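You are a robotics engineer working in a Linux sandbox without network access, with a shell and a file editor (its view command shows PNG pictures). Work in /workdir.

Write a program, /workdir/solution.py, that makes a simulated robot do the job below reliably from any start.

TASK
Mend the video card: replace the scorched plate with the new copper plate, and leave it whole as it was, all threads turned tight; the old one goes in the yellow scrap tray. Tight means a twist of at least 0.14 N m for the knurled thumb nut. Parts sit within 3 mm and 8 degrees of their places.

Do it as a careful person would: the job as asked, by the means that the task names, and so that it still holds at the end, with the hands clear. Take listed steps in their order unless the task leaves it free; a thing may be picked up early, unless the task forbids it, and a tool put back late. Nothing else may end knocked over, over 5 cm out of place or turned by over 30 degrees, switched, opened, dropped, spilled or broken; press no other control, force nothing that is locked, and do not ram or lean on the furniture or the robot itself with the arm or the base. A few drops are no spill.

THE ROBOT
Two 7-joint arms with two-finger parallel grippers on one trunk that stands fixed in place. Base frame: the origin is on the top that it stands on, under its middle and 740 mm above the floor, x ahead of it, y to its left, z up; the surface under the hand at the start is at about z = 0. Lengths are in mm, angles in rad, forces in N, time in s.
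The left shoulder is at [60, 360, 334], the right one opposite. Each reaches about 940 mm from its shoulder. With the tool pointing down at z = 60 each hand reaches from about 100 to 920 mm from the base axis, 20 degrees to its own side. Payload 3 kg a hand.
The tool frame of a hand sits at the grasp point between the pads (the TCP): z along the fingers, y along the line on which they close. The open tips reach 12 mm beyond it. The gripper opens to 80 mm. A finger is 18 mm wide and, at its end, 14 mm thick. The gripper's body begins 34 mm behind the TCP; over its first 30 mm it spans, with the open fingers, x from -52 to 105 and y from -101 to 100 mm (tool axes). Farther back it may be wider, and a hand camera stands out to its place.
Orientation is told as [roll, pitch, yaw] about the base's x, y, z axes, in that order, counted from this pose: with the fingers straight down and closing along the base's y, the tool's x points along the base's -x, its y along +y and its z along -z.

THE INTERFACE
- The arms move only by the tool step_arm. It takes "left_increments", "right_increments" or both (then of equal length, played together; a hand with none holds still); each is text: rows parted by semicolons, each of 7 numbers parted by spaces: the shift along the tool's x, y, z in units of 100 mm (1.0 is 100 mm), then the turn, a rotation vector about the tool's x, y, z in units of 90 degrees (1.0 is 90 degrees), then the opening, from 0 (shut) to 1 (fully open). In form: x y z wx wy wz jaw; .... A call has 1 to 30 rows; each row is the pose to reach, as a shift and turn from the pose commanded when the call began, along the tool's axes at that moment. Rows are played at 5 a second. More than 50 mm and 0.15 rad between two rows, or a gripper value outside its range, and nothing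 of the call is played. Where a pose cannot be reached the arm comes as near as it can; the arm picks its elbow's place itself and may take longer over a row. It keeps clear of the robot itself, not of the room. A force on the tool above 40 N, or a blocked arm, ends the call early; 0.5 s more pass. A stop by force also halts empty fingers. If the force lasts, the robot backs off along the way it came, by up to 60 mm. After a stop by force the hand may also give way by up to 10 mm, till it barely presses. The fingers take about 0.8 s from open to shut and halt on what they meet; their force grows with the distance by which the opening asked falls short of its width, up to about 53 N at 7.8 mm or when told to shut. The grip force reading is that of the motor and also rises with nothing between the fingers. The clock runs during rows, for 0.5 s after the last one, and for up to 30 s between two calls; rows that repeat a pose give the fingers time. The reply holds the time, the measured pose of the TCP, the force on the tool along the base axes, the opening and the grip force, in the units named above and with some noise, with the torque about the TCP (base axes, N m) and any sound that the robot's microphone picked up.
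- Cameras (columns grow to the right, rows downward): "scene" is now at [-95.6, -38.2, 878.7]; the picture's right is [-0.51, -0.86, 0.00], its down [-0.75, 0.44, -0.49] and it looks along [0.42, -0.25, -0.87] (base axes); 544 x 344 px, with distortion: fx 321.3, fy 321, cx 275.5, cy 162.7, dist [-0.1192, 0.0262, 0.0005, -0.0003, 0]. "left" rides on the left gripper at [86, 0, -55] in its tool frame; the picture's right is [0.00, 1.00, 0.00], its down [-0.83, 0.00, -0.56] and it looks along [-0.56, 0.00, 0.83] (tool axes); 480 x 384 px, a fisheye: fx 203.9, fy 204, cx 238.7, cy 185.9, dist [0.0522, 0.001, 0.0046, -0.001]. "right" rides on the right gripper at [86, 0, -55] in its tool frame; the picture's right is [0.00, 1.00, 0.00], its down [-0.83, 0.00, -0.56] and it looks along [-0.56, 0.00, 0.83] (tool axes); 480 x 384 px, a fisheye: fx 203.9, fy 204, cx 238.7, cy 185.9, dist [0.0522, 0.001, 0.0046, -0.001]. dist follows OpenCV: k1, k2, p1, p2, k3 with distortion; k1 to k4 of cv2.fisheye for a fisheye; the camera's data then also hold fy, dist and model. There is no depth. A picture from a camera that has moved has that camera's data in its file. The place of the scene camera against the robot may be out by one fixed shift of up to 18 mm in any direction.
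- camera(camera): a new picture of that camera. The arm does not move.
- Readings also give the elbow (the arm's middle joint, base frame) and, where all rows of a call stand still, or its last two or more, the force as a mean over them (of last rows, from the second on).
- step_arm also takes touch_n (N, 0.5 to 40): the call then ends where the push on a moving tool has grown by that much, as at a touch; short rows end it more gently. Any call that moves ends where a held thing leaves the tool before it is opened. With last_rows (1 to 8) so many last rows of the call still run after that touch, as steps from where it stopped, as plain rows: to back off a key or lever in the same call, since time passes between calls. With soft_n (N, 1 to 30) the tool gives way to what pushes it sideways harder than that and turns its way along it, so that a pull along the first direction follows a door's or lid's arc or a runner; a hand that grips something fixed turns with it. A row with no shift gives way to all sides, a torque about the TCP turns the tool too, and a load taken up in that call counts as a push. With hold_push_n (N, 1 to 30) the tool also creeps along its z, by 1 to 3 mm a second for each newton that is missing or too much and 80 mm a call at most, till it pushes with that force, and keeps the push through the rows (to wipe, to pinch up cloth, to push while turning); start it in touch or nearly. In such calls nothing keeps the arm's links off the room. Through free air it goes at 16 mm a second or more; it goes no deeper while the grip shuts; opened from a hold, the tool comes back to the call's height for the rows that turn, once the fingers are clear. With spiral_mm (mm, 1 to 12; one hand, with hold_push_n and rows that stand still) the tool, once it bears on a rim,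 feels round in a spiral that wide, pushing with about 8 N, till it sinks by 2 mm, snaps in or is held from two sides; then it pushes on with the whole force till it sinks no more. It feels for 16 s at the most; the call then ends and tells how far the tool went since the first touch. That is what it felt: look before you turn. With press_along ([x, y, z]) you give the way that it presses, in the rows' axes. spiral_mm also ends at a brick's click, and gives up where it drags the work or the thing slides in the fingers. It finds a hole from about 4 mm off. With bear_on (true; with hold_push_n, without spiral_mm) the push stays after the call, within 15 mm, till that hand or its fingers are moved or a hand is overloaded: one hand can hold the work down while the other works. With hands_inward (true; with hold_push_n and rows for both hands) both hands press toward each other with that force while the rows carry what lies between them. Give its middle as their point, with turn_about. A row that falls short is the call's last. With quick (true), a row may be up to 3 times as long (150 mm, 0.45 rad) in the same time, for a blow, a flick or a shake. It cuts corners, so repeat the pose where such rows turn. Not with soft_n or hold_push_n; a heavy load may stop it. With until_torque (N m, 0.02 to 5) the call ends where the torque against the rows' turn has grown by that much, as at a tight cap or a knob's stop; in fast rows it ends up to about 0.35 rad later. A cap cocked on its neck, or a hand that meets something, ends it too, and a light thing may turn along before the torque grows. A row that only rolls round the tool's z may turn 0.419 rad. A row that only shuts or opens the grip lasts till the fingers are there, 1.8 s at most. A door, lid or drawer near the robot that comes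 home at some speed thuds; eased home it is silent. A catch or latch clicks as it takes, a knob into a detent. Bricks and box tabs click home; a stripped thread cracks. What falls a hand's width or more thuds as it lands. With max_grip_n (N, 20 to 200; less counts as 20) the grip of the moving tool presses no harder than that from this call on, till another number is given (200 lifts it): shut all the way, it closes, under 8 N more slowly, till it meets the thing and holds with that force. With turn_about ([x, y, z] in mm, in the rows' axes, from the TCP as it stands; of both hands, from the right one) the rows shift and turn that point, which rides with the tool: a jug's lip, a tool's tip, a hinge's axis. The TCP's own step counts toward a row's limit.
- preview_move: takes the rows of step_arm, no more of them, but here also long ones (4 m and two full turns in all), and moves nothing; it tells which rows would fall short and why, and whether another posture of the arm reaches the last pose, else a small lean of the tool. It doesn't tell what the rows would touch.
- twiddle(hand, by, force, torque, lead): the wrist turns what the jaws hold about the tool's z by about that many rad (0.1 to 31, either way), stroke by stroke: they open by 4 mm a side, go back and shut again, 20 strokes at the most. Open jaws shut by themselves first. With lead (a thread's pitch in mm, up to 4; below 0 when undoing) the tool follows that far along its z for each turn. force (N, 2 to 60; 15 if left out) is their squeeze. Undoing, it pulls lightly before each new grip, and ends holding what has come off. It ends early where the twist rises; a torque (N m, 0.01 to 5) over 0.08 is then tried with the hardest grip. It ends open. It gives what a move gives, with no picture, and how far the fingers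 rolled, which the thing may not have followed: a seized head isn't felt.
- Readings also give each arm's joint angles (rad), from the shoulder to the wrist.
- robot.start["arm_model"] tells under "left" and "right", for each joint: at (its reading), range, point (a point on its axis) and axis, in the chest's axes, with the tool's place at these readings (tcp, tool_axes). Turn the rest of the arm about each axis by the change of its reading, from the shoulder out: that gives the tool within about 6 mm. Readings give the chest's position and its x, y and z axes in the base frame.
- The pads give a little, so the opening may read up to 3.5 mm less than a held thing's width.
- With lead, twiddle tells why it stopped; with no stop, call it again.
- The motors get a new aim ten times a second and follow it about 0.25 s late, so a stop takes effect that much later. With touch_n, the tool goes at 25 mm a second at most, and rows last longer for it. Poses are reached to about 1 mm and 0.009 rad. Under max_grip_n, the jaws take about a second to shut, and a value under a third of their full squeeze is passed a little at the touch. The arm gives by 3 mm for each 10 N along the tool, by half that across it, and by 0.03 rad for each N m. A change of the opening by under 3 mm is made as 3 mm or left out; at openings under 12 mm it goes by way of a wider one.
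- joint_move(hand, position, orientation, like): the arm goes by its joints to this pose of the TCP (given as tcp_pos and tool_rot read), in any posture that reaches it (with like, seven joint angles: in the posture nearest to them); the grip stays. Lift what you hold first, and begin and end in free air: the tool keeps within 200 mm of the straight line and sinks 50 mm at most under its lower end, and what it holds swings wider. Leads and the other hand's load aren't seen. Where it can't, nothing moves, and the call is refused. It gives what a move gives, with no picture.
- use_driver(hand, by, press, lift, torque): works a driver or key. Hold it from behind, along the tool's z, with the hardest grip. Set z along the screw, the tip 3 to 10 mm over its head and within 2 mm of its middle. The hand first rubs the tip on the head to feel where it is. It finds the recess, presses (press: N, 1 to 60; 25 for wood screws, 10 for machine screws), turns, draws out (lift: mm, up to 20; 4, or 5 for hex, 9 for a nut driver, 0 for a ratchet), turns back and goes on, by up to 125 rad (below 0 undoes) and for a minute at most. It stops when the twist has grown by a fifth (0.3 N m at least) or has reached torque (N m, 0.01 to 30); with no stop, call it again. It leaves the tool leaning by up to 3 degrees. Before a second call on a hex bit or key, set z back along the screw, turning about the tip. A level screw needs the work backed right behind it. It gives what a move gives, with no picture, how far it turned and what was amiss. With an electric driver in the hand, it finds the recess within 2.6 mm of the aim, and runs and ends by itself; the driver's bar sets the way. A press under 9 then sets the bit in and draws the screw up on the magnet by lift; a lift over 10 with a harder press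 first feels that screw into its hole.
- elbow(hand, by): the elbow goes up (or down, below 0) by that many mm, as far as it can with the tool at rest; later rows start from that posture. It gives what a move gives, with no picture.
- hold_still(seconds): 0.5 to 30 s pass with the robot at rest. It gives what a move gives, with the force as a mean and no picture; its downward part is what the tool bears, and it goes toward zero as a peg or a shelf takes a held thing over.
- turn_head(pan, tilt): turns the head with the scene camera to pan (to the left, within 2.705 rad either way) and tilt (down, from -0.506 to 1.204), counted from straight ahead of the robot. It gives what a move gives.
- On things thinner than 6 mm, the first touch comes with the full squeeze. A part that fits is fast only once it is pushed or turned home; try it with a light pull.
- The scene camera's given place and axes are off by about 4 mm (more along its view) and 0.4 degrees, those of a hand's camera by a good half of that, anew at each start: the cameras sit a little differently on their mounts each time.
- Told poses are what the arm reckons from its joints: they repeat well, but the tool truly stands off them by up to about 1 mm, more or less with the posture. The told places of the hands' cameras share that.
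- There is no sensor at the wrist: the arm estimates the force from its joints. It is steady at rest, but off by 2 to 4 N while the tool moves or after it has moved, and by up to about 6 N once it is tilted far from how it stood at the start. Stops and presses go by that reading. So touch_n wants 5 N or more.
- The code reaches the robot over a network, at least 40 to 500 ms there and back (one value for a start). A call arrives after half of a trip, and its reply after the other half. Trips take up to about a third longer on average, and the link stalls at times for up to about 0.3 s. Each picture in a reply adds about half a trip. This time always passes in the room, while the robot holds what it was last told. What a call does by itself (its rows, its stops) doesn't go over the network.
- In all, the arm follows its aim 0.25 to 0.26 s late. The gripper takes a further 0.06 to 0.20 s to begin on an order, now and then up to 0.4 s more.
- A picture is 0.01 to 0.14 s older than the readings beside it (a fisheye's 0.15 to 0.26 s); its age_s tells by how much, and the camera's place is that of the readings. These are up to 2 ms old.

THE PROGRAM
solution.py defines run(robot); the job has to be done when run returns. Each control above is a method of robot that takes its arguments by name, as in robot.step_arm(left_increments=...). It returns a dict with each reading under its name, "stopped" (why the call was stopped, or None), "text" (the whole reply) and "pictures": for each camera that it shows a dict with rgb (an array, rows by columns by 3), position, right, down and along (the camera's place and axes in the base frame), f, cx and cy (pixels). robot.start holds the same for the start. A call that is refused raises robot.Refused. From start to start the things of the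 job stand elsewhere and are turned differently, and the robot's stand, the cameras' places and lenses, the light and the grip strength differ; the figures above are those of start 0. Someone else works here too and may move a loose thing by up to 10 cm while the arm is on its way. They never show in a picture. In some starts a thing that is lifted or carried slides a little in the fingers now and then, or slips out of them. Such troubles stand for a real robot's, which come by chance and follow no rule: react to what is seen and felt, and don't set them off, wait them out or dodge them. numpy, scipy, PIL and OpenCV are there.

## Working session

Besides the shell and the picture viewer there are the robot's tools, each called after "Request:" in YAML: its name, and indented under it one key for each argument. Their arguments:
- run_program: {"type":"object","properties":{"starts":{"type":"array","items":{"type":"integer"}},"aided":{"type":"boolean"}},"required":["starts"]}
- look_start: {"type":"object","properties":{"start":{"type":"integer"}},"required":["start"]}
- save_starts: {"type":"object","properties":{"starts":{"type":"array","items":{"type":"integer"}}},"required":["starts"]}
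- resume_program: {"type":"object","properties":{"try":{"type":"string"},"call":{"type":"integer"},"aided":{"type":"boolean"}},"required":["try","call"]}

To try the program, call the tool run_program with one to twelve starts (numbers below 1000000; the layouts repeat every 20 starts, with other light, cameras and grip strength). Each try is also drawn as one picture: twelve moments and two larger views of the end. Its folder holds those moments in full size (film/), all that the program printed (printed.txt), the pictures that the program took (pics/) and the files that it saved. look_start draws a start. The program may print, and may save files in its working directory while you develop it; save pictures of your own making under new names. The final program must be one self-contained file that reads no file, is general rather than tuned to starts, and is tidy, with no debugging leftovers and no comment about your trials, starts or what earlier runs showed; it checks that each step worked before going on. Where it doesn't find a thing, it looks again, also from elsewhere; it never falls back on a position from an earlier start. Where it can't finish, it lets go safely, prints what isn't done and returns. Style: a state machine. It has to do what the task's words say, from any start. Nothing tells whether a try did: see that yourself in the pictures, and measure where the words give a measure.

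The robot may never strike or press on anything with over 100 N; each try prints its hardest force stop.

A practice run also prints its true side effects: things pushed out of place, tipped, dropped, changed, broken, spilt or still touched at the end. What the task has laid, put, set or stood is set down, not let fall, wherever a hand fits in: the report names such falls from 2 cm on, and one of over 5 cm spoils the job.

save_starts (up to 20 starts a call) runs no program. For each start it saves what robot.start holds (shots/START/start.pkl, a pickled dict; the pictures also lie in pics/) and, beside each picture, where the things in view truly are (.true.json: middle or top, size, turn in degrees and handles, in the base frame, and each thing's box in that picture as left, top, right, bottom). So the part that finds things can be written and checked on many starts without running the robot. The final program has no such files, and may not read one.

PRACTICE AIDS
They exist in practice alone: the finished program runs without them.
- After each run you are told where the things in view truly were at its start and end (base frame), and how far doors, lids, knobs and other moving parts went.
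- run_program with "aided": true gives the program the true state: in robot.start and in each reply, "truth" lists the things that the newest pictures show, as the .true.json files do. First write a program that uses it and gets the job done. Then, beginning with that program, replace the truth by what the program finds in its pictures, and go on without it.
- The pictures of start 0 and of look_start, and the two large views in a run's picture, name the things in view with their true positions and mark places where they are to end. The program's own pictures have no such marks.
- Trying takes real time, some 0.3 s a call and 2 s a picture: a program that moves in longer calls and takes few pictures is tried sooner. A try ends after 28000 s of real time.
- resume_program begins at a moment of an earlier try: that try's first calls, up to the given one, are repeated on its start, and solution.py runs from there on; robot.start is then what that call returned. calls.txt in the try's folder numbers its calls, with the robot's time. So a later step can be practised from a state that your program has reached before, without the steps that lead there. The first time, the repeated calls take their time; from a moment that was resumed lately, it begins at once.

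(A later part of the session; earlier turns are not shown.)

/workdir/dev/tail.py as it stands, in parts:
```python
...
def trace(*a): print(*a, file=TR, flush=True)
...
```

Request:
run_program:
  starts: [0,4,5,13,15,19]
  aided: true

```text
start 0: the program ran to its end; ended at 147 s after 93 calls; force stops 0; side effects: none; picture: runs/016_start0/film.png
truly, at the start (base frame, mm): copper plate middle [193.0, -496.0, 16.0], turned -67.0 degrees; wide heat sink middle [245.0, -280.0, 30.0], turned -90.0 degrees; card fan middle [245.0, -247.0, 42.0], turned -90.0 degrees; card fan middle [245.0, -313.0, 42.0], turned -90.0 degrees; fan shroud middle [245.0, -280.0, 37.0], turned -90.0 degrees; knurled thumb nut middle [245.0, -194.0, 64.0], turned -90.0 degrees; knurled thumb nut middle [245.0, -366.0, 64.0], turned -90.0 degrees; yellow scrap tray top [366.0, -568.0, 4.0], turned 90.0 degrees; video card leaflet middle [575.0, -270.0, 133.0], turned -100.0 degrees; yellow scrap tray middle [366.0, -568.0, 12.0], turned -90.0 degrees; plate holder middle [209.0, -532.0, 7.0], turned -67.0 degrees; white keycap middle [339.0, 192.0, 6.0], turned -83.0 degrees; red keycap middle [285.0, 189.0, 6.0], turned -94.0 degrees; yellow keycap middle [341.0, 241.0, 6.0], turned -84.0 degrees
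truly, at the end (base frame, mm): copper plate middle [193.0, -496.0, 16.0], turned -67.0 degrees; wide heat sink middle [245.0, -280.0, 30.0], turned -90.0 degrees; card fan middle [245.0, -247.0, 42.0], turned -90.0 degrees; card fan middle [245.0, -313.0, 42.0], turned -90.0 degrees; fan shroud middle [245.0, -280.0, 37.0], turned -90.0 degrees; knurled thumb nut middle [245.0, -194.0, 64.0], turned -90.0 degrees; knurled thumb nut middle [245.0, -366.0, 64.0], turned -90.0 degrees; yellow scrap tray top [366.0, -568.0, 4.0], turned 90.0 degrees; yellow scrap tray middle [366.0, -568.0, 12.0], turned -90.0 degrees; plate holder middle [209.0, -532.0, 7.0], turned -67.0 degrees; video card leaflet middle [575.0, -270.0, 133.0], turned -100.0 degrees
undo the thumb nuts: the arm found no way
undo the thumb nuts: the arm found no way
undo the thumb nuts: the arm found no way
Not done: undo the thumb nuts
end t147 calls 93

start 4: the program ran to its end; ended at 259 s after 139 calls; force stops 0; side effects: none; picture: runs/016_start4/film.png
truly, at the start (base frame, mm): copper plate middle [104.0, 174.0, 16.0], turned -163.0 degrees; wide heat sink middle [258.0, 194.0, 30.0], turned -135.0 degrees; card fan middle [281.0, 218.0, 42.0], turned -135.0 degrees; card fan middle [235.0, 171.0, 42.0], turned -135.0 degrees; fan shroud middle [258.0, 194.0, 37.0], turned -135.0 degrees; knurled thumb nut middle [319.0, 255.0, 64.0], turned -135.0 degrees; knurled thumb nut middle [197.0, 134.0, 64.0], turned -135.0 degrees; yellow scrap tray top [140.0, -95.0, 4.0], turned 45.0 degrees; video card leaflet middle [454.0, 43.0, 133.0], turned -154.0 degrees; green keycap middle [584.0, 533.0, 6.0], turned -49.0 degrees; red keycap middle [618.0, 498.0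, 6.0], turned -139.0 degrees; purple keycap middle [621.0, 574.0, 6.0], turned -135.0 degrees; white keycap middle [659.0, 462.0, 6.0], turned -128.0 degrees; orange keycap middle [657.0, 534.0, 6.0], turned -49.0 degrees; black keycap middle [659.0, 606.0, 6.0], turned -140.0 degrees; yellow keycap middle [694.0, 494.0, 6.0], turned -129.0 degrees
truly, at the end (base frame, mm): copper plate middle [104.0, 174.0, 16.0], turned -163.0 degrees; wide heat sink middle [258.0, 194.0, 30.0], turned -135.0 degrees; card fan middle [282.0, 218.0, 42.0], turned -135.0 degrees; card fan middle [235.0, 171.0, 42.0], turned -135.0 degrees; fan shroud middle [258.0, 194.0, 37.0], turned -135.0 degrees; knurled thumb nut middle [319.0, 255.0, 64.0], turned -135.0 degrees; knurled thumb nut middle [197.0, 134.0, 68.0], turned -128.0 degrees; yellow scrap tray top [140.0, -95.0, 4.0], turned 45.0 degrees; video card leaflet middle [454.0, 43.0, 133.0], turned -154.0 degrees; yellow scrap tray middle [140.0, -95.0, 12.0], turned -135.0 degrees; plate holder middle [66.0, 163.0, 7.0], turned -163.0 degrees
take the thumb nuts off: the arm found no way
put things right after a trouble: the arm found no way
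put things right after a trouble: the arm found no way
Not done: take the thumb nuts off
end t258 calls 139

start 5: the program ran to its end; ended at 626 s after 344 calls; force stops 0; side effects: none; picture: runs/016_start5/film.png
truly, at the start (base frame, mm): copper plate middle [92.0, -108.0, 16.0], turned -87.0 degrees; wide heat sink middle [195.0, 70.0, 30.0], turned -90.0 degrees; card fan middle [195.0, 103.0, 42.0], turned -90.0 degrees; card fan middle [195.0, 37.0, 42.0], turned -90.0 degrees; fan shroud middle [195.0, 70.0, 37.0], turned -90.0 degrees; knurled thumb nut middle [195.0, 156.0, 64.0], turned -90.0 degrees; knurled thumb nut middle [195.0, -16.0, 64.0], turned -90.0 degrees; yellow scrap tray top [316.0, -218.0, 4.0], turned 90.0 degrees; video card leaflet middle [548.0, 99.0, 133.0], turned -81.0 degrees; yellow scrap tray middle [316.0, -218.0, 12.0], turned -90.0 degrees
truly, at the end (base frame, mm): copper plate middle [92.0, -108.0, 16.0], turned -87.0 degrees; wide heat sink middle [335.0, 71.0, 10.0], turned -90.0 degrees; card fan middle [336.0, 104.0, 22.0], turned -90.0 degrees; card fan middle [336.0, 38.0, 22.0], turned -90.0 degrees; fan shroud middle [335.0, 71.0, 18.0], turned -90.0 degrees; knurled thumb nut middle [312.0, 312.0, 12.0], turned -7.0 degrees; knurled thumb nut middle [186.0, -169.0, 12.0], turned -22.0 degrees; scorched plate middle [195.0, 70.0, 17.0], turned -90.0 degrees; yellow scrap tray top [316.0, -218.0, 4.0], turned 90.0 degrees; video card leaflet middle [548.0, 99.0, 133.0], turned -81.0 degrees; plate holder middle [95.0, -147.0, 7.0], turned -87.0 degrees; yellow scrap tray middle [316.0, -218.0, 12.0], turned -90.0 degrees
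undo the thumb nuts: the arm found no way
put the scorched plate in the tray: the arm found no way
put the scorched plate in the tray: the arm found no way
put things right after a trouble: the arm found no way
Not done: put the scorched plate in the tray
end t626 calls 344

start 13: the program ran to its end; ended at 230 s after 132 calls; force stops 0; side effects: none; picture: runs/016_start13/film.png
truly, at the start (base frame, mm): copper plate middle [145.0, -585.0, 16.0], turned -118.0 degrees; wide heat sink middle [245.0, -380.0, 30.0], turned -90.0 degrees; card fan middle [245.0, -347.0, 42.0], turned -90.0 degrees; card fan middle [245.0, -413.0, 42.0], turned -90.0 degrees; fan shroud middle [245.0, -380.0, 37.0], turned -90.0 degrees; knurled thumb nut middle [245.0, -294.0, 64.0], turned -90.0 degrees; knurled thumb nut middle [245.0, -466.0, 64.0], turned -90.0 degrees; yellow scrap tray top [366.0, -668.0, 4.0], turned 90.0 degrees; video card leaflet middle [442.0, -350.0, 133.0], turned -76.0 degrees; white keycap middle [339.0, 92.0, 6.0], turned -83.0 degrees; yellow keycap middle [341.0, 141.0, 6.0], turned -84.0 degrees; yellow scrap tray middle [366.0, -668.0, 12.0], turned -90.0 degrees; red keycap middle [285.0, 89.0, 6.0], turned -94.0 degrees; keypad leaflet middle [559.0, 320.0, 133.0], turned -90.0 degrees; teal keycap middle [339.0, 194.0, 6.0], turned -77.0 degrees
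truly, at the end (base frame, mm): copper plate middle [145.0, -585.0, 16.0], turned -118.0 degrees; wide heat sink middle [246.0, -380.0, 30.0], turned -90.0 degrees; card fan middle [245.0, -347.0, 42.0], turned -90.0 degrees; card fan middle [246.0, -413.0, 42.0], turned -90.0 degrees; fan shroud middle [246.0, -380.0, 37.0], turned -90.0 degrees; knurled thumb nut middle [245.0, -294.0, 64.0], turned -90.0 degrees; knurled thumb nut middle [246.0, -466.0, 68.0], turned -83.0 degrees; yellow scrap tray top [366.0, -668.0, 4.0], turned 90.0 degrees; video card leaflet middle [442.0, -350.0, 133.0], turned -76.0 degrees; yellow scrap tray middle [366.0, -668.0, 12.0], turned -90.0 degrees; plate holder middle [127.0, -620.0, 7.0], turned -118.0 degrees
take the thumb nuts off: there is no place for the cooler
take the thumb nuts off: there is no place for the cooler
put things right after a trouble: 1.0025 is not a number from 0 to 1
Not done: take the thumb nuts off
end t230 calls 132

start 15: the program ran to its end; ended at 107 s after 73 calls; force stops 0; side effects: none; picture: runs/016_start15/film.png
truly, at the start (base frame, mm): copper plate middle [219.0, -79.0, 16.0], turned 60.0 degrees; wide heat sink middle [25.0, -124.0, 30.0], turned 45.0 degrees; card fan middle [1.0, -147.0, 42.0], turned 45.0 degrees; card fan middle [48.0, -100.0, 42.0], turned 45.0 degrees; fan shroud middle [25.0, -124.0, 37.0], turned 45.0 degrees; knurled thumb nut middle [-36.0, -185.0, 64.0], turned 45.0 degrees; knurled thumb nut middle [86.0, -63.0, 64.0], turned 45.0 degrees; yellow scrap tray top [143.0, 165.0, 4.0], turned -135.0 degrees
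truly, at the end (base frame, mm): copper plate middle [219.0, -79.0, 16.0], turned 60.0 degrees; wide heat sink middle [25.0, -124.0, 30.0], turned 45.0 degrees; card fan middle [1.0, -147.0, 42.0], turned 45.0 degrees; card fan middle [48.0, -100.0, 42.0], turned 45.0 degrees; fan shroud middle [25.0, -124.0, 37.0], turned 45.0 degrees; knurled thumb nut middle [-36.0, -185.0, 64.0], turned 45.0 degrees; knurled thumb nut middle [86.0, -63.0, 64.0], turned 45.0 degrees; yellow scrap tray top [143.0, 165.0, 4.0], turned -135.0 degrees; plate holder middle [239.0, -45.0, 7.0], turned 60.0 degrees; video card leaflet middle [-168.0, 68.0, 133.0], turned 43.0 degrees; yellow scrap tray middle [143.0, 165.0, 12.0], turned 45.0 degrees
undo the thumb nuts: the arm found no way
undo the thumb nuts: the arm found no way
undo the thumb nuts: the arm found no way
Not done: undo the thumb nuts
end t107 calls 73

start 19: the program ran to its end; ended at 289 s after 171 calls; force stops 0; side effects: none; picture: runs/016_start19/film.png
truly, at the start (base frame, mm): copper plate middle [113.0, -136.0, 16.0], turned -91.0 degrees; wide heat sink middle [195.0, -30.0, 30.0], turned -90.0 degrees; card fan middle [195.0, 3.0, 42.0], turned -90.0 degrees; card fan middle [195.0, -63.0, 42.0], turned -90.0 degrees; fan shroud middle [195.0, -30.0, 37.0], turned -90.0 degrees; knurled thumb nut middle [195.0, 56.0, 64.0], turned -90.0 degrees; knurled thumb nut middle [195.0, -116.0, 64.0], turned -90.0 degrees; yellow scrap tray top [316.0, -318.0, 4.0], turned 90.0 degrees; video card leaflet middle [551.0, -3.0, 133.0], turned -96.0 degrees; screen care kit leaflet middle [901.0, -40.0, 133.0], turned 90.0 degrees; yellow scrap tray middle [316.0, -318.0, 12.0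], turned -90.0 degrees
truly, at the end (base frame, mm): copper plate middle [113.0, -136.0, 16.0], turned -91.0 degrees; wide heat sink middle [195.0, -30.0, 30.0], turned -90.0 degrees; card fan middle [195.0, 3.0, 42.0], turned -90.0 degrees; card fan middle [196.0, -63.0, 42.0], turned -90.0 degrees; fan shroud middle [195.0, -30.0, 37.0], turned -90.0 degrees; knurled thumb nut middle [195.0, 56.0, 64.0], turned -90.0 degrees; knurled thumb nut middle [303.0, -189.0, 12.0], turned -94.0 degrees; plate holder middle [112.0, -175.0, 7.0], turned -91.0 degrees; video card leaflet middle [551.0, -3.0, 133.0], turned -96.0 degrees; green keycap middle [185.0, 440.0, 6.0], turned -4.0 degrees; red keycap middle [235.0, 439.0, 6.0], turned -94.0 degrees; yellow scrap tray middle [316.0, -318.0, 12.0], turned -90.0 degrees; white keycap middle [289.0, 442.0, 6.0], turned -83.0 degrees; shortcut keypad middle [195.0, 670.0, 15.0], turned -90.0 degrees
undo the thumb nuts: the arm found no way
undo the thumb nuts: the arm found no way
put things right after a trouble: 1.00125 is not a number from 0 to 1
Not done: undo the thumb nuts
end t289 calls 171
```

```bash
cd /workdir && cat > dev/tr.sh <<'E'
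#!/bin/bash
# tr.sh RUN [from] [to] : compact trace
sed 's/F \[[^]]*\] Mz [^ ]* w [^ ]* *(\[/([/; s/stops so far[^|]*//' /workdir/runs/$1/trace.txt | cut -c1-${W:-230} | sed -n "${2:-1},${3:-9999}p"
E
chmod +x dev/tr.sh; dev/tr.sh 016_start0 | grep -v "rows3 \|picture" | head -70
```

```text
== SURVEY 0 right t0
   #3 t4 l joint_move  [598.6, 171.5, 363.6] [0.035, 0.075, 0.08] ([0.429, 0.096, -0.096, 1.848, 0.007, 1.279, 0.41], 'dev 0.14') 
   #4 t6 l joint_move  [595.6, 385.5, 384.1] [0.019, 0.161, 0.161] ([0.211, 0.033, -0.262, 1.864, 0.007, 1.408, 0.106], 'dev 0.30') 
   #5 t9 l joint_move  [515.2, 569.7, 404.3] [-0.042, 0.241, 0.237] ([0.01, -0.03, -0.435, 1.874, -0.016, 1.538, -0.178], 'dev 0.47') 
   #6 t12 l joint_move  [377.7, 698.1, 425.5] [-0.154, 0.285, 0.302] ([-0.756, -0.091, -0.056, 1.89, -0.007, 1.665, -0.487], 'dev 0.07') 
   #7 t13 l joint_move  [213.5, 756.3, 447.2] [-0.298, 0.281, 0.361] ([-1.22, -0.152, 0.019, 1.901, 0.002, 1.799, -0.799], 'dev 0.02') 
  plans 3 0.0s [-0.33 -1.45  0.58  2.93  0.58  1.63  0.79] slack 14.1
   #8 t15 r joint_move  [364.1, -409.2, 375.6] [0.038, -0.01, -0.293] ([-0.429, -0.838, 0.202, 2.672, 0.195, 1.292, -0.052], 'dev 0.01') 
   #9 t16 r joint_move  [306.0, -319.6, 363.0] [0.031, 0.012, -0.618] ([-0.353, -1.134, 0.374, 2.8, 0.374, 1.454, 0.384], 'dev 0.02') 
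   #10 t18 r joint_move  [251.3, -271.1, 324.7] [-0.002, 0.0, -1.003] ([-0.305, -1.44, 0.574, 2.929, 0.567, 1.621, 0.813], 'dev 0.02') 
   #14 t23 r joint_move  [236.7, -212.5, 356.0] [0.057, -0.1, 0.518] ([-0.108, -1.435, 0.524, 2.873, 0.618, 1.607, -0.489], 'dev 0.03') 
   #15 t25 r joint_move  [250.8, -271.1, 324.7] [0.003, 0.0, 0.349] ([-0.305, -1.44, 0.571, 2.93, 0.569, 1.62, -0.539], 'dev 0.00') 
   #18 t28 r joint_move  [263.3, -283.8, 335.8] [-0.173, 0.087, 0.497] ([-0.265, -1.36, 0.614, 2.878, 0.407, 1.548, -0.618], 'dev 0.01') 
   #19 t31 r joint_move  [250.6, -271.3, 324.7] [0.004, -0.002, 1.7] ([-0.229, -1.396, 0.524, 2.937, 0.517, 1.578, -1.829], 'dev 0.08') 
   #22 t34 r joint_move  [246.5, -221.1, 336.1] [0.028, -0.081, 1.661] ([-0.267, -1.395, 0.613, 2.857, 0.675, 1.67, -1.763], 'dev 0.03') 
   #23 t37 r joint_move  [251.0, -271.0, 324.8] [0.0, -0.002, 3.047] ([-0.269, -1.419, 0.552, 2.932, 0.545, 1.599, -3.208], 'dev 0.04') 
  calibrated [ 245.64 -280.74   52.     -0.      0.     89.99] [-0.07  0.48 -2.49 -6.63  1.1   0.78]
  fit TRAY 4 [ 363.98 -568.9    24.      0.      0.     -0.21] q0.79 moved [-3.66 -2.83 -0.    0.    0.   -0.21]
  fit TRAY 4 [ 362.46 -499.71   24.      0.      0.      3.95] q0.12 moved [ 18.12 -10.66  -0.     0.     0.   -18.4 ]
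  fit NEW_PLATE 4 [ 193.51 -497.76   19.      0.     -0.     22.5 ] q0.97 moved [-0.29 -3.86 -0.    0.   -0.    0.15]
  fit NEW_PLATE 4 [ 195.68 -503.17   19.      0.     -0.     20.88] q0.59 moved [ 0.55 18.77  0.    0.   -0.   -1.46]
  leaflet [ 576.63 -266.24   -0.     -0.     -0.   -101.46]
  ease right -1.4 0.3s
  ease left -16.7 0.2s
  plans 5 0.0s [-1.06 -0.22  1.45  2.78 -2.61 -0.44 -0.01] slack 19.5
   #26 t43 r joint_move  [318.8, -266.4, 311.1] [0.334, 0.049, -3.046] ([-0.086, -1.004, 0.609, 2.854, 0.178, 1.215, -3.023], 'dev 0.07') 
   #27 t45 r joint_move  [370.5, -177.2, 273.9] [0.491, 0.087, -2.628] ([-0.005, -0.653, 0.754, 2.77, -0.091, 0.864, -2.934], 'dev 0.05') 
   #28 t46 r joint_move  [337.0, -23.7, 214.9] [0.4, 0.164, -2.121] ([0.133, -0.288, 0.848, 2.695, -0.384, 0.494, -2.824], 'dev 0.05') 
   #29 t48 r joint_move  [371.6, -36.4, 201.7] [0.42, 0.44, -2.326] ([-0.162, -0.267, 0.997, 2.714, -0.927, 0.274, -2.133], 'dev 0.04') 
   #30 t50 r joint_move  [356.9, -66.2, 165.7] [0.166, 0.541, -2.599] ([-0.461, -0.243, 1.148, 2.737, -1.494, 0.04, -1.422], 'dev 0.03') 
   #31 t52 r joint_move  [307.4, -134.5, 128.7] [-0.073, 0.333, -2.925] ([-0.789, -0.229, 1.33, 2.754, -2.073, -0.202, -0.684], 'dev 0.04') 
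   #32 t54 r joint_move  [245.1, -240.8, 120.0] [-0.002, 0.004, 3.044] ([-1.047, -0.237, 1.428, 2.794, -2.566, -0.442, -0.056], 'dev 0.05') 
   #36 t59 r joint_move  [245.5, -240.9, 119.5] [-0.004, 0.002, 1.693] ([-1.061, -0.279, 1.424, 2.806, -2.487, -0.459, 1.203], 'dev 0.09') 
   #39 t64 r joint_move  [244.9, -240.9, 119.5] [0.0, 0.003, 3.047] ([-1.056, -0.271, 1.419, 2.806, -2.498, -0.456, -0.141], 'dev 0.04') 
   #40 t67 r joint_move  [244.6, -241.0, 119.4] [0.0, 0.003, -1.883] ([-1.052, -0.232, 1.433, 2.796, -2.569, -0.438, -1.41], 'dev 0.01') 
   #43 t72 r joint_move  [244.9, -240.5, 119.6] [0.005, -0.003, -0.534] ([-1.038, -0.209, 1.438, 2.787, -2.623, -0.428, -2.69], 'dev 0.07') 
  calibrated [ 245.64 -281.01   52.      0.      0.    -90.5 ] [ 0.03  1.93 -2.2  -2.53 -1.8   7.48]
== UNDO_NUT 0 right t73
  plans 0 0.2s
PRINT undo the thumb nuts: the arm found no way
== RECOVER 0 right t73
  plans 3 0.1s [-1.15 -1.21  1.28  2.98  1.23  1.27 -0.45] slack 3.8
   #47 t78 r joint_move  [305.2, -103.4, 140.2] [0.314, -0.064, -0.658] ([-1.019, -0.164, 1.635, 2.613, -2.361, -0.269, -2.583], 'dev 0.09') 
   #48 t80 r joint_move  [348.6, -84.7, 139.3] [0.431, 0.145, -1.468] ([-0.983, -0.187, 1.576, 2.665, -1.883, -0.093, -2.244], 'dev 0.01') 
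   #49 t81 r joint_move  [402.4, -115.4, 141.9] [0.386, 0.353, -2.307] ([-0.937, -0.213, 1.489, 2.716, -1.377, 0.084, -1.951], 'dev 0.05') 
   #50 t83 r joint_move  [429.0, -184.0, 141.4] [0.216, 0.452, 3.069] ([-0.873, -0.265, 1.384, 2.779, -0.817, 0.239, -1.702], 'dev 0.05') 
   #51 t85 r joint_move  [413.4, -256.3, 135.5] [0.028, 0.405, 2.143] ([-0.808, -0.316, 1.272, 2.848, -0.279, 0.382, -1.424], 'dev 0.07') 
   #52 t87 r joint_move  [369.9, -297.4, 124.0] [-0.014, 0.232, 1.297] ([-0.74, -0.367, 1.169, 2.913, 0.288, 0.531, -1.176], 'dev 0.06') 
   #53 t88 r joint_move  [363.2, -380.6, 150.9] [-0.054, 0.199, 0.344] ([-1.054, -0.651, 1.236, 2.869, 0.689, 0.852, -0.85], 'dev 0.02') 
   #54 t90 r joint_move  [339.5, -398.6, 160.7] [-0.082, 0.121, -0.129] ([-1.103, -0.941, 1.264, 2.923, 0.965, 1.061, -0.653], 'dev 0.00') 
   #55 t91 r joint_move  [335.1, -406.6, 170.6] [0.001, 0.002, -0.538] ([-1.136, -1.182, 1.267, 2.979, 1.21, 1.236, -0.436], 'dev 0.03') 
   #59 t95 r joint_move  [415.1, -382.8, 245.8] [0.183, -0.003, -0.689] ([-1.243, -1.094, 1.096, 2.758, 1.148, 1.332, -0.248], 'dev 0.02') 
   #60 t98 r joint_move  [335.7, -405.6, 170.3] [0.0, 0.002, -1.885] ([-1.157, -1.25, 1.295, 2.974, 1.248, 1.3, 0.894], 'dev 0.07') 
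   #63 t101 r joint_move  [361.3, -390.3, 177.4] [-0.002, 0.066, -1.905] ([-1.197, -1.185, 1.276, 2.906, 1.25, 1.302, 0.93], 'dev 0.07') 
   #64 t104 r joint_move  [379.3, -402.6, 192.9] [0.061, -0.068, -0.637] ([-1.187, -1.136, 1.237, 2.892, 1.227, 1.183, -0.333], 'dev 0.08') 
   #65 t107 r joint_move  [396.9, -415.1, 209.6] [-0.129, -0.098, 0.644] ([-1.182, -1.086, 1.204, 2.875, 1.199, 1.066, -1.595], 'dev 0.09') 
   #66 t108 r joint_move  [335.6, -405.4, 170.8] [-0.005, -0.002, 0.817] ([-1.091, -1.094, 1.225, 2.99, 1.161, 1.147, -1.752], 'dev 0.09') 
   #69 t112 r joint_move  [363.7, -416.1, 186.8] [0.026, -0.089, 0.807] ([-1.199, -0.972, 1.154, 2.906, 1.117, 1.126, -1.805], 'dev 0.09') 
   #70 t114 r joint_move  [397.1, -415.1, 209.5] [-0.126, 0.103, 1.981] ([-1.196, -1.117, 1.215, 2.871, 1.22, 1.098, -2.958], 'dev 0.06') 
   #71 t116 r joint_move  [334.9, -405.6, 170.2] [-0.007, 0.004, 2.166] ([-1.086, -1.084, 1.22, 2.993, 1.157, 1.136, -3.1], 'dev 0.10') 
   #72 t117 r joint_move  [389.5, -381.3, 183.5] [-0.073, 0.051, 2.388] ([-1.114, -0.983, 1.241, 2.88, 1.185, 1.044, -3.264], 'dev 0.09') 
   #73 t118 r joint_move  [335.4, -405.6, 170.2] [-0.003, 0.002, 2.164] ([-1.091, -1.084, 1.222, 2.99, 1.155, 1.14, -3.098], 'dev 0.10') 
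  fit NUT 4 [ 205.84 -461.58    5.     -8.84   11.06   -0.  ] q0.39 moved [-14.05   0.43 -19.    -8.84  11.06  -0.  ]
  fit NUT 4 [ 159.36 -481.23    3.8    -0.23    6.42   -0.  ] q0.49 moved [-14.53 -11.22 -20.2   -0.23   6.42  -0.  ]
  fit NUT 4 [ 196.54 -459.74   20.3     4.25   16.32   -0.  ] q0.28 moved [-1.35 -1.73 -3.7   4.25 16.32 -0.  ]
  fit NUT 4 [ 173.64 -470.72   17.51    6.9    17.21   -0.  ] q0.35 moved [-12.25  -6.71  -6.49   6.9   17.21  -0.  ]
  fit NUT 4 [ 246.07 -365.64   75.79    0.03   -0.84    0.  ] q0.99 moved [ 0.18  0.37 -0.21  0.03 -0.84  0.  ]
  fit NUT 4 [ 255.78 -514.12   72.43   -1.15   -6.43   -0.  ] q0.29 moved [-0.11 -2.11 -3.57 -1.15 -6.43 -0.  ]
  fit NUT 4 [ 115.4  -292.62   67.79  -20.44   -1.78    0.  ] q0.30 moved [ -2.49   7.39  -8.21 -20.44  -1.78   0.  ]
  fit NUT 4 [ 239.67 -478.09   69.85    3.03   -0.52   -0.  ] q0.22 moved [-2.22 -4.08 -6.15  3.03 -0.52 -0.  ]
```

```bash
cd /workdir && for s in 4 5 13 15 19; do echo "--- $s"; grep -h "==\|plans\|PRINT\|preview\|REFUSED\|calibrated\|ease\|leaflet" runs/016_start$s/trace.txt | cut -c1-210 | head -34; done
```

```text
--- 4
== SURVEY 0 right t0
  plans 3 0.0s [ 0.67 -1.    0.01  2.89  0.01  1.25  0.67] slack 21.5
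  calibrated [257.44 194.43  52.    -0.     0.    44.91] [ 1.69 -1.38 -2.4  -3.74  2.05  0.83]
  leaflet [ 456.39   43.76   -0.     -0.     -0.   -154.57]
  ease right -2.7 0.2s
  ease left -2.6 0.3s
  plans 3 0.0s [-0.37  0.19  1.19  2.65  2.73 -0.46  1.63] slack 15.9
  calibrated [ 257.4   194.42   52.     -0.     -0.   -135.07] [ 1.9   2.01 -2.86  4.63  1.24  1.08]
== UNDO_NUT 0 left t68
  plans 9 2.7s [-0.04  0.26  1.23  2.65  2.58 -0.47 -3.29] slack 13.0
== PARK_NUT 0 left t213
  plans 8 1.7s [-0.65  0.41  1.39  2.65  2.59 -0.49 -1.13] slack 8.8
  plans 1 8.5s [-0.94  0.75  1.74  2.9  -1.02  1.04  0.47] slack 18.6
   #111 joint_move REFUSED [-0.94  0.75  1.74  2.9  -1.02  1.04  0.47] [196.5  133.49 115.  ] it found no way there; nothing moved
   #113 joint_move REFUSED [-0.94  0.75  1.74  2.9  -1.02  1.04  0.47] [196.5  133.49 115.  ] it found no way there; nothing moved
PRINT take the thumb nuts off: the arm found no way
== RECOVER 0 left t240
  plans 5 0.0s [-0.98  1.19  1.82  2.91 -1.24  1.26  0.91] slack 16.6
   #116 joint_move REFUSED [-0.98  1.19  1.82  2.91 -1.24  1.26  0.91] [196.5   93.49 170.  ] it found no way there; nothing moved
   #118 joint_move REFUSED [-0.98  1.19  1.82  2.91 -1.24  1.26  0.91] [196.5   93.49 170.  ] it found no way there; nothing moved
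   #119 joint_move REFUSED [-0.98  1.19  1.82  2.91 -1.24  1.26 -0.09] [196.5   93.49 170.  ] it found no way there; nothing moved
   #120 joint_move REFUSED [-0.98  1.1   1.84  2.9  -1.06  1.18  0.54] [179.35  93.56 173.29] it found no way there; nothing moved
   #121 joint_move REFUSED [-0.98  1.19  1.82  2.91 -1.24  1.26  1.91] [196.5   93.49 170.  ] it found no way there; nothing moved
   #123 joint_move REFUSED [-0.98  1.19  1.82  2.91 -1.24  1.26  1.91] [196.5   93.49 170.  ] it found no way there; nothing moved
   #124 joint_move REFUSED [-1.18  1.35  1.8   2.94 -1.31  1.4   0.75] [236.5  133.49 170.  ] it found no way there; nothing moved
   #126 joint_move REFUSED [-1.18  1.35  1.8   2.94 -1.31  1.4   0.75] [236.5  133.49 170.  ] it found no way there; nothing moved
   #127 joint_move REFUSED [-1.18  1.35  1.8   2.94 -1.31  1.4   1.75] [236.5  133.49 170.  ] it found no way there; nothing moved
   #129 joint_move REFUSED [-1.18  1.35  1.8   2.94 -1.31  1.4   1.75] [236.5  133.49 170.  ] it found no way there; nothing moved
PRINT put things right after a trouble: the arm found no way
== RECOVER 0 left t252
  plans 4 0.0s [-0.97  1.23  1.81  2.91 -1.26  1.29  0.71] slack 17.1
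   #131 joint_move REFUSED [-0.97  1.23  1.81  2.91 -1.26  1.29  0.71] [196.5   93.49 170.  ] it found no way there; nothing moved
   #132 joint_move REFUSED [-1.    1.22  1.78  2.91 -1.24  1.19  0.41] [193.2   84.98 170.93] it found no way there; nothing moved
   #133 joint_move REFUSED [-0.97  1.23  1.81  2.91 -1.26  1.29 -0.29] [196.5   93.49 170.  ] it found no way there; nothing moved
--- 5
== SURVEY 0 right t0
  plans 3 0.0s [ 0.97 -0.74  0.14  2.75  0.1   1.13  1.03] slack 48.8
  calibrated [194.34  69.78  52.     0.    -0.    90.22] [ 0.1  -2.57  3.22 -2.59  1.27  0.9 ]
  leaflet [551.77  93.39  -0.     0.     0.   -80.61]
  ease right -1.0 0.3s
  ease left -0.5 0.3s
  plans 3 0.0s [ 2.2  -0.44 -1.31  2.91 -0.92  0.55 -2.29] slack 17.3
  calibrated [194.29  69.83  52.    -0.    -0.   -89.81] [ 0.34 -1.58  3.24  0.06  0.46  0.76]
== UNDO_NUT 0 left t59
  plans 7 1.3s [ 1.34  0.03 -0.11  2.73  0.01  0.38 -3.49] slack 14.8
   #42 preview left hand would fall short: row 11, 12 (row 11: joint 7 at its end (1 is at the shoulder); short by 0.0 mm and 1.658 rad; another posture of the arm reaches the last pose)
   #44 preview left hand would fall short: row 10, 11, 12 (row 10: joint 7 at its end (1 is at the shoulder); short by 0.0 mm and 1.518 rad; another posture of the arm reaches the last pose)
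   #46 preview left hand would fall short: row 11, 12, 13 (row 11: joint 7 at its end (1 is at the shoulder); short by 1.0 mm and 0.611 rad; another posture of the arm reaches the last pose)
   #48 preview left hand would fall short: row 10, 11, 12, 13, 14 (row 10: joint 7 at its end (1 is at the shoulder); short by 0.0 mm and 1.518 rad; another posture of the arm reaches the last pose)
   #50 preview left hand would fall short: row 11, 12, 13, 14 (row 11: joint 7 at its end (1 is at the shoulder); short by 0.0 mm and 1.658 rad; another posture of the arm reaches the last pose)
PRINT undo the thumb nuts: the arm found no way
== RECOVER 0 left t82
  plans 3 0.0s [ 1.38 -0.14 -0.16  2.72 -0.04  0.56 -2.45] slack 55.2
== UNDO_NUT 0 left t103
  plans 10 1.4s [ 1.29  0.03 -0.06  2.73  0.    0.38 -3.49] slack 16.2
   #69 preview left hand would fall short: row 10 (row 10: joint 7 at its end (1 is at the shoulder); short by 0.0 mm and 2.059 rad; another posture of the arm reaches the last pose)
   #71 preview left hand would fall short: row 11, 12 (row 11: joint 7 at its end (1 is at the shoulder); short by 2.0 mm and 1.134 rad; another posture of the arm reaches the last pose)
   #73 preview left hand would fall short: row 11, 12, 13, 14 (row 11: joint 7 at its end (1 is at the shoulder); short by 0.0 mm and 1.658 rad; another posture of the arm reaches the last pose)
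   #75 preview left hand would fall short: row 11 (row 11: joint 7 at its end (1 is at the shoulder); short by 0.0 mm and 0.087 rad; another posture of the arm reaches the last pose)
== PARK_NUT 0 left t210
  plans 2 0.2s [ 1.45 -0.13 -0.33  2.88 -0.21  0.53 -0.25] slack 18.3
  plans 6 0.8s [ 1.72  0.03 -0.49  2.73  0.04  0.38  0.15] slack 31.1
  plans 3 0.0s [ 1.77  0.11 -0.51  2.72  0.18  0.33  0.05] slack 39.5
== UNDO_NUT 1 left t245
  plans 8 2.7s [-0.24  0.25  1.41  2.72  2.56 -0.45 -3.01] slack 16.5
== PARK_NUT 1 left t402
  plans 2 0.2s [-0.11 -0.59  1.49  2.82  0.88  0.76 -1.01] slack 18.3
  plans 20 3.6s [-0.05  0.15  1.15  2.68  2.79 -0.42 -3.29] slack 6.5
  plans 4 0.3s [-0.01  0.26  1.19  2.72  2.48 -0.39 -2.91] slack 17.7
--- 13
== SURVEY 0 right t0
  plans 3 0.0s [-0.63 -1.44  0.54  2.94  0.54  1.61 -0.53] slack 11.1
  calibrated [ 245.97 -379.57   52.      0.     -0.     89.93] [ 0.51 -0.06 -2.21 -2.2  -0.54 -0.56]
  leaflet [ 440.44 -347.65   -0.      0.      0.    -76.31]
  ease right -2.6 0.3s
  ease left -31.3 0.1s
  plans 9 0.1s [-1.51  0.17  1.56  2.75  2.73 -0.43  0.87] slack 19.0
  calibrated [ 245.94 -379.64   52.      0.     -0.    -90.09] [ 0.86  0.48 -3.26 -2.45 -1.84 -0.12]
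== UNDO_NUT 0 right t66
  plans 12 2.7s [-2.02  0.14  1.63  2.78  2.77 -0.39 -2.13] slack 11.0
== PARK_NUT 0 right t194
  plans 0 2.3s
PRINT take the thumb nuts off: there is no place for the cooler
== RECOVER 0 right t194
  plans 6 0.1s [-1.47 -1.41  1.37  2.91  1.34  1.46 -1.77] slack 16.7
== PARK_NUT 0 right t226
  plans 0 2.4s
PRINT take the thumb nuts off: there is no place for the cooler
== RECOVER 0 right t226
   #131 step_arm REFUSED [] [] 1.0025 is not a number from 0 to 1
PRINT put things right after a trouble: 1.0025 is not a number from 0 to 1
PRINT Not done: take the thumb nuts off
--- 15
== SURVEY 0 right t0
  plans 5 0.0s [ 1.31 -1.17  0.37  2.92  0.34  1.38  1.39] slack 16.3
  calibrated [  23.15 -124.21   52.     -0.      0.     44.99] [ 2.8   1.99 -2.15 -5.3   2.93  0.65]
  leaflet [-172.12   64.68   -0.     -0.      0.     43.84]
  ease right -3.7 0.3s
  ease left -4.0 0.2s
  plans 8 0.0s [-0.06 -0.26  1.6   2.74 -2.53 -0.47  0.07] slack 11.9
  calibrated [  23.43 -123.98   52.     -0.     -0.     44.92] [ 2.98  4.3  -1.37  1.69  2.03  1.47]
== UNDO_NUT 0 right t61
  plans 0 0.2s
PRINT undo the thumb nuts: the arm found no way
== RECOVER 0 right t61
  plans 4 0.0s [-0.8   0.78  2.06  2.96 -0.94  0.88 -1.57] slack 6.9
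== UNDO_NUT 0 right t89
  plans 0 0.1s
PRINT undo the thumb nuts: the arm found no way
== RECOVER 0 right t89
  plans 3 0.0s [-0.79  0.79  2.04  2.96 -0.96  0.89 -0.21] slack 7.9
== UNDO_NUT 0 right t105
  plans 0 0.1s
PRINT undo the thumb nuts: the arm found no way
PRINT Not done: undo the thumb nuts
--- 19
== SURVEY 0 right t0
  plans 3 0.0s [ 1.19 -0.57  0.01  2.64  0.01  1.07  1.19] slack 71.3
  calibrated [195.14 -28.6   52.    -0.     0.    90.  ] [ 1.61 -2.32 -2.   -4.46  0.87  0.25]
  leaflet [551.38   1.    -0.    -0.    -0.   -95.73]
  ease right 0.1 0.4s
  ease left -0.6 0.4s
  plans 3 0.0s [ 1.3  -0.09 -0.12  2.86 -0.03  0.37 -2.85] slack 27.3
  calibrated [194.98 -28.48  52.     0.    -0.   -90.23] [-0.26 -0.45 -2.93 -0.58  4.44  6.62]
== UNDO_NUT 0 right t52
  plans 18 2.7s [ 0.29  0.22  0.89  2.57  2.75 -0.46 -0.05] slack 13.4
== PARK_NUT 0 right t191
  plans 12 1.2s [-0.49  0.52  1.54  2.7  -0.89  0.8   0.27] slack 9.0
  plans 12 4.2s [ 0.32  0.21  0.85  2.57  2.78 -0.46 -1.13] slack 7.2
  plans 5 0.5s [ 0.37  0.27  0.83  2.58  2.63 -0.42 -0.95] slack 9.7
== UNDO_NUT 1 right t221
  plans 7 1.0s [ 0.3   0.2   0.89  2.59 -0.35  0.45  0.99] slack 20.8
   #127 preview right hand would fall short: row 11, 12, 13 (row 11: the arm would meet the robot's body; short by 0.0 mm and 0.628 rad; another posture of the arm reaches the last pose)
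   #129 preview right hand would fall short: row 10, 11, 12, 13, 14 (row 10: the arm would meet the robot's body; short by 0.0 mm and 1.536 rad; another posture of the arm reaches the last pose)
   #133 preview right hand would fall short: row 11, 12, 13, 14 (row 11: the arm would meet the robot's body; short by 0.0 mm and 1.658 rad; another posture of the arm reaches the last pose)
   #135 preview right hand would fall short: row 11, 12 (row 11: the arm would meet the robot's body; short by 0.0 mm and 1.658 rad; another posture of the arm reaches the last pose)
   #141 preview right hand would fall short: row 11, 12, 13, 14 (row 11: the arm would meet the robot's body; short by 0.0 mm and 2.199 rad; another posture of the arm reaches the last pose)
PRINT undo the thumb nuts: the arm found no way
== RECOVER 1 right t247
  plans 3 0.0s [ 2.29 -0.07 -1.04  2.6  -0.11  0.58  1.39] slack 70.3
== UNDO_NUT 1 right t266
  plans 7 1.1s [ 2.38  0.26 -1.05  2.58  0.49  0.48  1.95] slack 16.0
   #160 preview right hand would fall short: row 11, 12 (row 11: the arm would meet the robot's body; short by 0.0 mm and 2.182 rad; another posture of the arm reaches the last pose)
   #162 preview right hand would fall short: row 10, 11, 12 (row 10: the arm would meet the robot's body; short by 0.0 mm and 1.012 rad; another posture of the arm reaches the last pose)
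   #164 preview right hand would fall short: row 10, 11, 12, 13, 14 (row 10: the arm would meet the robot's body; short by 0.0 mm and 2.059 rad; another posture of the arm reaches the last pose)
   #166 preview right hand would fall short: row 11, 12 (row 11: the arm would meet the robot's body; short by 0.0 mm and 1.152 rad; another posture of the arm reaches the last pose)
   #169 preview right hand would fall short: row 11 (row 11: the arm would meet the robot's body; short by 0.0 mm and 0.105 rad; another posture of the arm reaches the last pose)
PRINT undo the thumb nuts: the arm found no way
== RECOVER 1 right t287
   #170 step_arm REFUSED [] [] 1.00125 is not a number from 0 to 1
```

```bash
cd /workdir && grep -n "== PARK_NUT 0" runs/016_start4/trace.txt; dev/tr.sh 016_start4 | awk '/== PARK_NUT 0/{f=1} f' | head -36; dev/tr.sh 016_start5 | awk '/== SCRAP/{f=1} f' | grep -v "fit \|rows3\|picture" | head -20
```

```text
115:== PARK_NUT 0 left t213
== PARK_NUT 0 left t213
  plans 8 1.7s [-0.65  0.41  1.39  2.65  2.59 -0.49 -1.13] slack 8.8
   #103 t216 l rows2  [196.2, 134.2, 115.6] [-0.001, -0.004, -0.263] F [-1.5, -0.6, -1.4] Mz 0.19 w 38.6  
  plans 1 8.5s [-0.94  0.75  1.74  2.9  -1.02  1.04  0.47] slack 18.6
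   #104 t226 l joint_move  [184.4, 101.5, 122.2] [0.026, -0.115, -0.857] ([0.065, 0.188, 1.295, 2.663, 2.466, -0.421, -2.033], 'dev 0.02') 
   #105 t228 l joint_move  [158.7, 60.1, 133.2] [0.117, -0.201, -1.471] ([0.042, 0.147, 1.497, 2.684, 2.292, -0.368, -2.288], 'dev 0.09') 
   #106 t230 l joint_move  [166.6, -18.4, 138.5] [-0.328, -0.292, -0.814] ([-0.236, 0.208, 1.707, 2.737, 1.63, -0.099, -1.084], 'dev 0.03') 
   #107 t233 l joint_move  [133.4, -44.0, 147.2] [-0.488, 0.168, -0.356] ([-0.483, 0.23, 1.868, 2.775, 1.063, 0.192, 0.014], 'dev 0.04') 
   #108 t235 l joint_move  [103.6, -4.5, 141.3] [0.01, 0.449, 0.254] ([-0.747, 0.239, 2.04, 2.808, 0.497, 0.511, 1.115], 'dev 0.05') 
   #109 t237 l joint_move  [118.0, 41.4, 145.5] [-0.072, 0.431, -0.324] ([-0.826, 0.412, 1.953, 2.838, -0.01, 0.695, 0.902], 'dev 0.03') 
   #110 t239 l joint_move  [149.6, 92.6, 134.7] [-0.091, 0.344, -0.852] ([-0.89, 0.581, 1.848, 2.873, -0.513, 0.864, 0.686], 'dev 0.01') 
   #111 joint_move REFUSED [-0.94  0.75  1.74  2.9  -1.02  1.04  0.47] [196.5  133.49 115.  ] it found no way there; nothing moved
   #112 t240 l joint_move  [149.5, 92.9, 143.6] [-0.159, 0.307, -1.021] ([-0.908, 0.674, 1.847, 2.875, -0.592, 0.915, 0.585], 'dev 0.01') 
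   #113 joint_move REFUSED [-0.94  0.75  1.74  2.9  -1.02  1.04  0.47] [196.5  133.49 115.  ] it found no way there; nothing moved
PRINT take the thumb nuts off: the arm found no way
== RECOVER 0 left t240
   #114 t242 l rows3  [149.5, 92.8, 143.6] [-0.157, 0.309, -1.018] F [-0.5, 0.9, 0.2] Mz 0.14 w 38.6  
  plans 5 0.0s [-0.98  1.19  1.82  2.91 -1.24  1.26  0.91] slack 16.6
   #115 t244 l joint_move  [163.9, 99.1, 156.8] [-0.091, 0.194, -1.063] ([-0.948, 0.923, 1.84, 2.896, -0.908, 1.08, 0.742], 'dev 0.01') 
   #116 joint_move REFUSED [-0.98  1.19  1.82  2.91 -1.24  1.26  0.91] [196.5   93.49 170.  ] it found no way there; nothing moved
   #117 t245 l joint_move  [170.7, 96.7, 165.1] [-0.104, 0.133, -1.194] ([-0.962, 1.018, 1.841, 2.897, -0.986, 1.134, 0.646], 'dev 0.01') 
   #118 joint_move REFUSED [-0.98  1.19  1.82  2.91 -1.24  1.26  0.91] [196.5   93.49 170.  ] it found no way there; nothing moved
   #119 joint_move REFUSED [-0.98  1.19  1.82  2.91 -1.24  1.26 -0.09] [196.5   93.49 170.  ] it found no way there; nothing moved
   #120 joint_move REFUSED [-0.98  1.1   1.84  2.9  -1.06  1.18  0.54] [179.35  93.56 173.29] it found no way there; nothing moved
   #121 joint_move REFUSED [-0.98  1.19  1.82  2.91 -1.24  1.26  1.91] [196.5   93.49 170.  ] it found no way there; nothing moved
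   #122 t248 l joint_move  [201.5, 78.5, 181.9] [-0.118, 0.018, -1.154] ([-1.012, 1.063, 1.847, 2.866, -1.049, 1.098, 0.635], 'dev 0.02') 
   #123 joint_move REFUSED [-0.98  1.19  1.82  2.91 -1.24  1.26  1.91] [196.5   93.49 170.  ] it found no way there; nothing moved
   #124 joint_move REFUSED [-1.18  1.35  1.8   2.94 -1.31  1.4   0.75] [236.5  133.49 170.  ] it found no way there; nothing moved
   #125 t250 l joint_move  [211.7, 78.1, 190.5] [-0.103, -0.049, -1.274] ([-1.042, 1.131, 1.857, 2.871, -1.108, 1.127, 0.52], 'dev 0.02') 
   #126 joint_move REFUSED [-1.18  1.35  1.8   2.94 -1.31  1.4   0.75] [236.5  133.49 170.  ] it found no way there; nothing moved
   #127 joint_move REFUSED [-1.18  1.35  1.8   2.94 -1.31  1.4   1.75] [236.5  133.49 170.  ] it found no way there; nothing moved
   #128 t252 l joint_move  [246.2, 66.8, 210.9] [-0.091, -0.166, -1.228] ([-1.089, 1.194, 1.862, 2.841, -1.189, 1.105, 0.52], 'dev 0.00') 
   #129 joint_move REFUSED [-1.18  1.35  1.8   2.94 -1.31  1.4   1.75] [236.5  133.49 170.  ] it found no way there; nothing moved
PRINT put things right after a trouble: the arm found no way
== RECOVER 0 left t252
   #130 t254 l rows3  [246.5, 67.0, 210.7] [-0.089, -0.166, -1.229] F [0.5, -0.3, 0.9] Mz 0.02 w 38.6  
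== SCRAP_OLD_PLATE 1 left t479
   #234 t481 l rows2  [336.0, 69.3, 114.6] [-0.017, 0.147, -1.569] F [-0.2, -3.0, -0.7] Mz -0.29 w 79.7  
  plans 6 0.6s [-0.82  0.66  1.66  2.88 -1.17  0.72  0.35] slack 15.1
   #235 t484 l joint_move  [304.8, 60.5, 126.2] [-0.11, 0.164, -1.302] ([-0.792, -0.201, 1.717, 2.625, 0.365, 0.719, -0.688], 'dev 0.01') 
   #236 t485 l joint_move  [278.3, 55.4, 135.4] [-0.162, 0.222, -1.062] ([-0.777, 0.108, 1.663, 2.641, 0.024, 0.756, -0.166], 'dev 0.04') 
   #237 t487 l joint_move  [254.4, 74.3, 121.9] [-0.119, 0.234, -1.229] ([-0.778, 0.286, 1.651, 2.714, -0.361, 0.754, 0.0], 'dev 0.02') 
   #238 t489 l joint_move  [226.5, 79.2, 114.2] [-0.061, 0.156, -1.405] ([-0.808, 0.468, 1.669, 2.8, -0.766, 0.735, 0.176], 'dev 0.01') 
   #239 joint_move REFUSED [-0.82  0.66  1.66  2.88 -1.17  0.72  0.35] [194.29  69.83 115.  ] it found no way there; nothing moved
   #240 t490 l joint_move  [222.8, 78.2, 119.4] [-0.091, 0.124, -1.56] ([-0.827, 0.555, 1.676, 2.801, -0.841, 0.784, 0.077], 'dev 0.00') 
   #241 joint_move REFUSED [-0.82  0.66  1.66  2.88 -1.17  0.72  0.35] [194.29  69.83 115.  ] it found no way there; nothing moved
   #242 t494 l joint_move  [208.1, 76.3, 117.1] [-0.073, -0.049, -3.136] ([-0.813, 0.693, 1.648, 2.833, -1.065, 0.827, -1.325], 'dev 0.00') 
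   #243 joint_move REFUSED [-0.79  0.83  1.61  2.86 -1.28  0.87 -2.73] [194.29  69.83 115.  ] it found no way there; nothing moved
   #244 t496 l joint_move  [209.1, 73.0, 123.3] [-0.033, -0.047, 3.002] ([-0.834, 0.78, 1.653, 2.834, -1.134, 0.874, -1.431], 'dev 0.00') 
   #245 joint_move REFUSED [-0.79  0.83  1.61  2.86 -1.28  0.87 -2.73] [194.29  69.83 115.  ] it found no way there; nothing moved
   #246 joint_move REFUSED [-0.82  0.72  1.66  2.85 -1.15  0.8  -0.54] [201.92  70.75 119.25] it found no way there; nothing moved
   #247 joint_move REFUSED [-0.84  0.69  1.64  2.84 -1.13  0.82 -1.37] [218.01  83.41 113.47] it found no way there; nothing moved
   #248 joint_move REFUSED [-0.82  0.72  1.66  2.85 -1.15  0.8  -0.54] [201.92  70.75 119.25] it found no way there; nothing moved
   #249 joint_move REFUSED [-0.84  0.69  1.64  2.84 -1.13  0.82 -1.37] [218.01  83.41 113.47] it found no way there; nothing moved
   #250 joint_move REFUSED [-0.79  0.83  1.61  2.86 -1.28  0.87 -2.73] [194.29  69.83 115.  ] it found no way there; nothing moved
   #251 joint_move REFUSED [-0.85  0.87  1.66  2.84 -1.21  0.92 -1.53] [211.76  69.13 129.41] it found no way there; nothing moved
```

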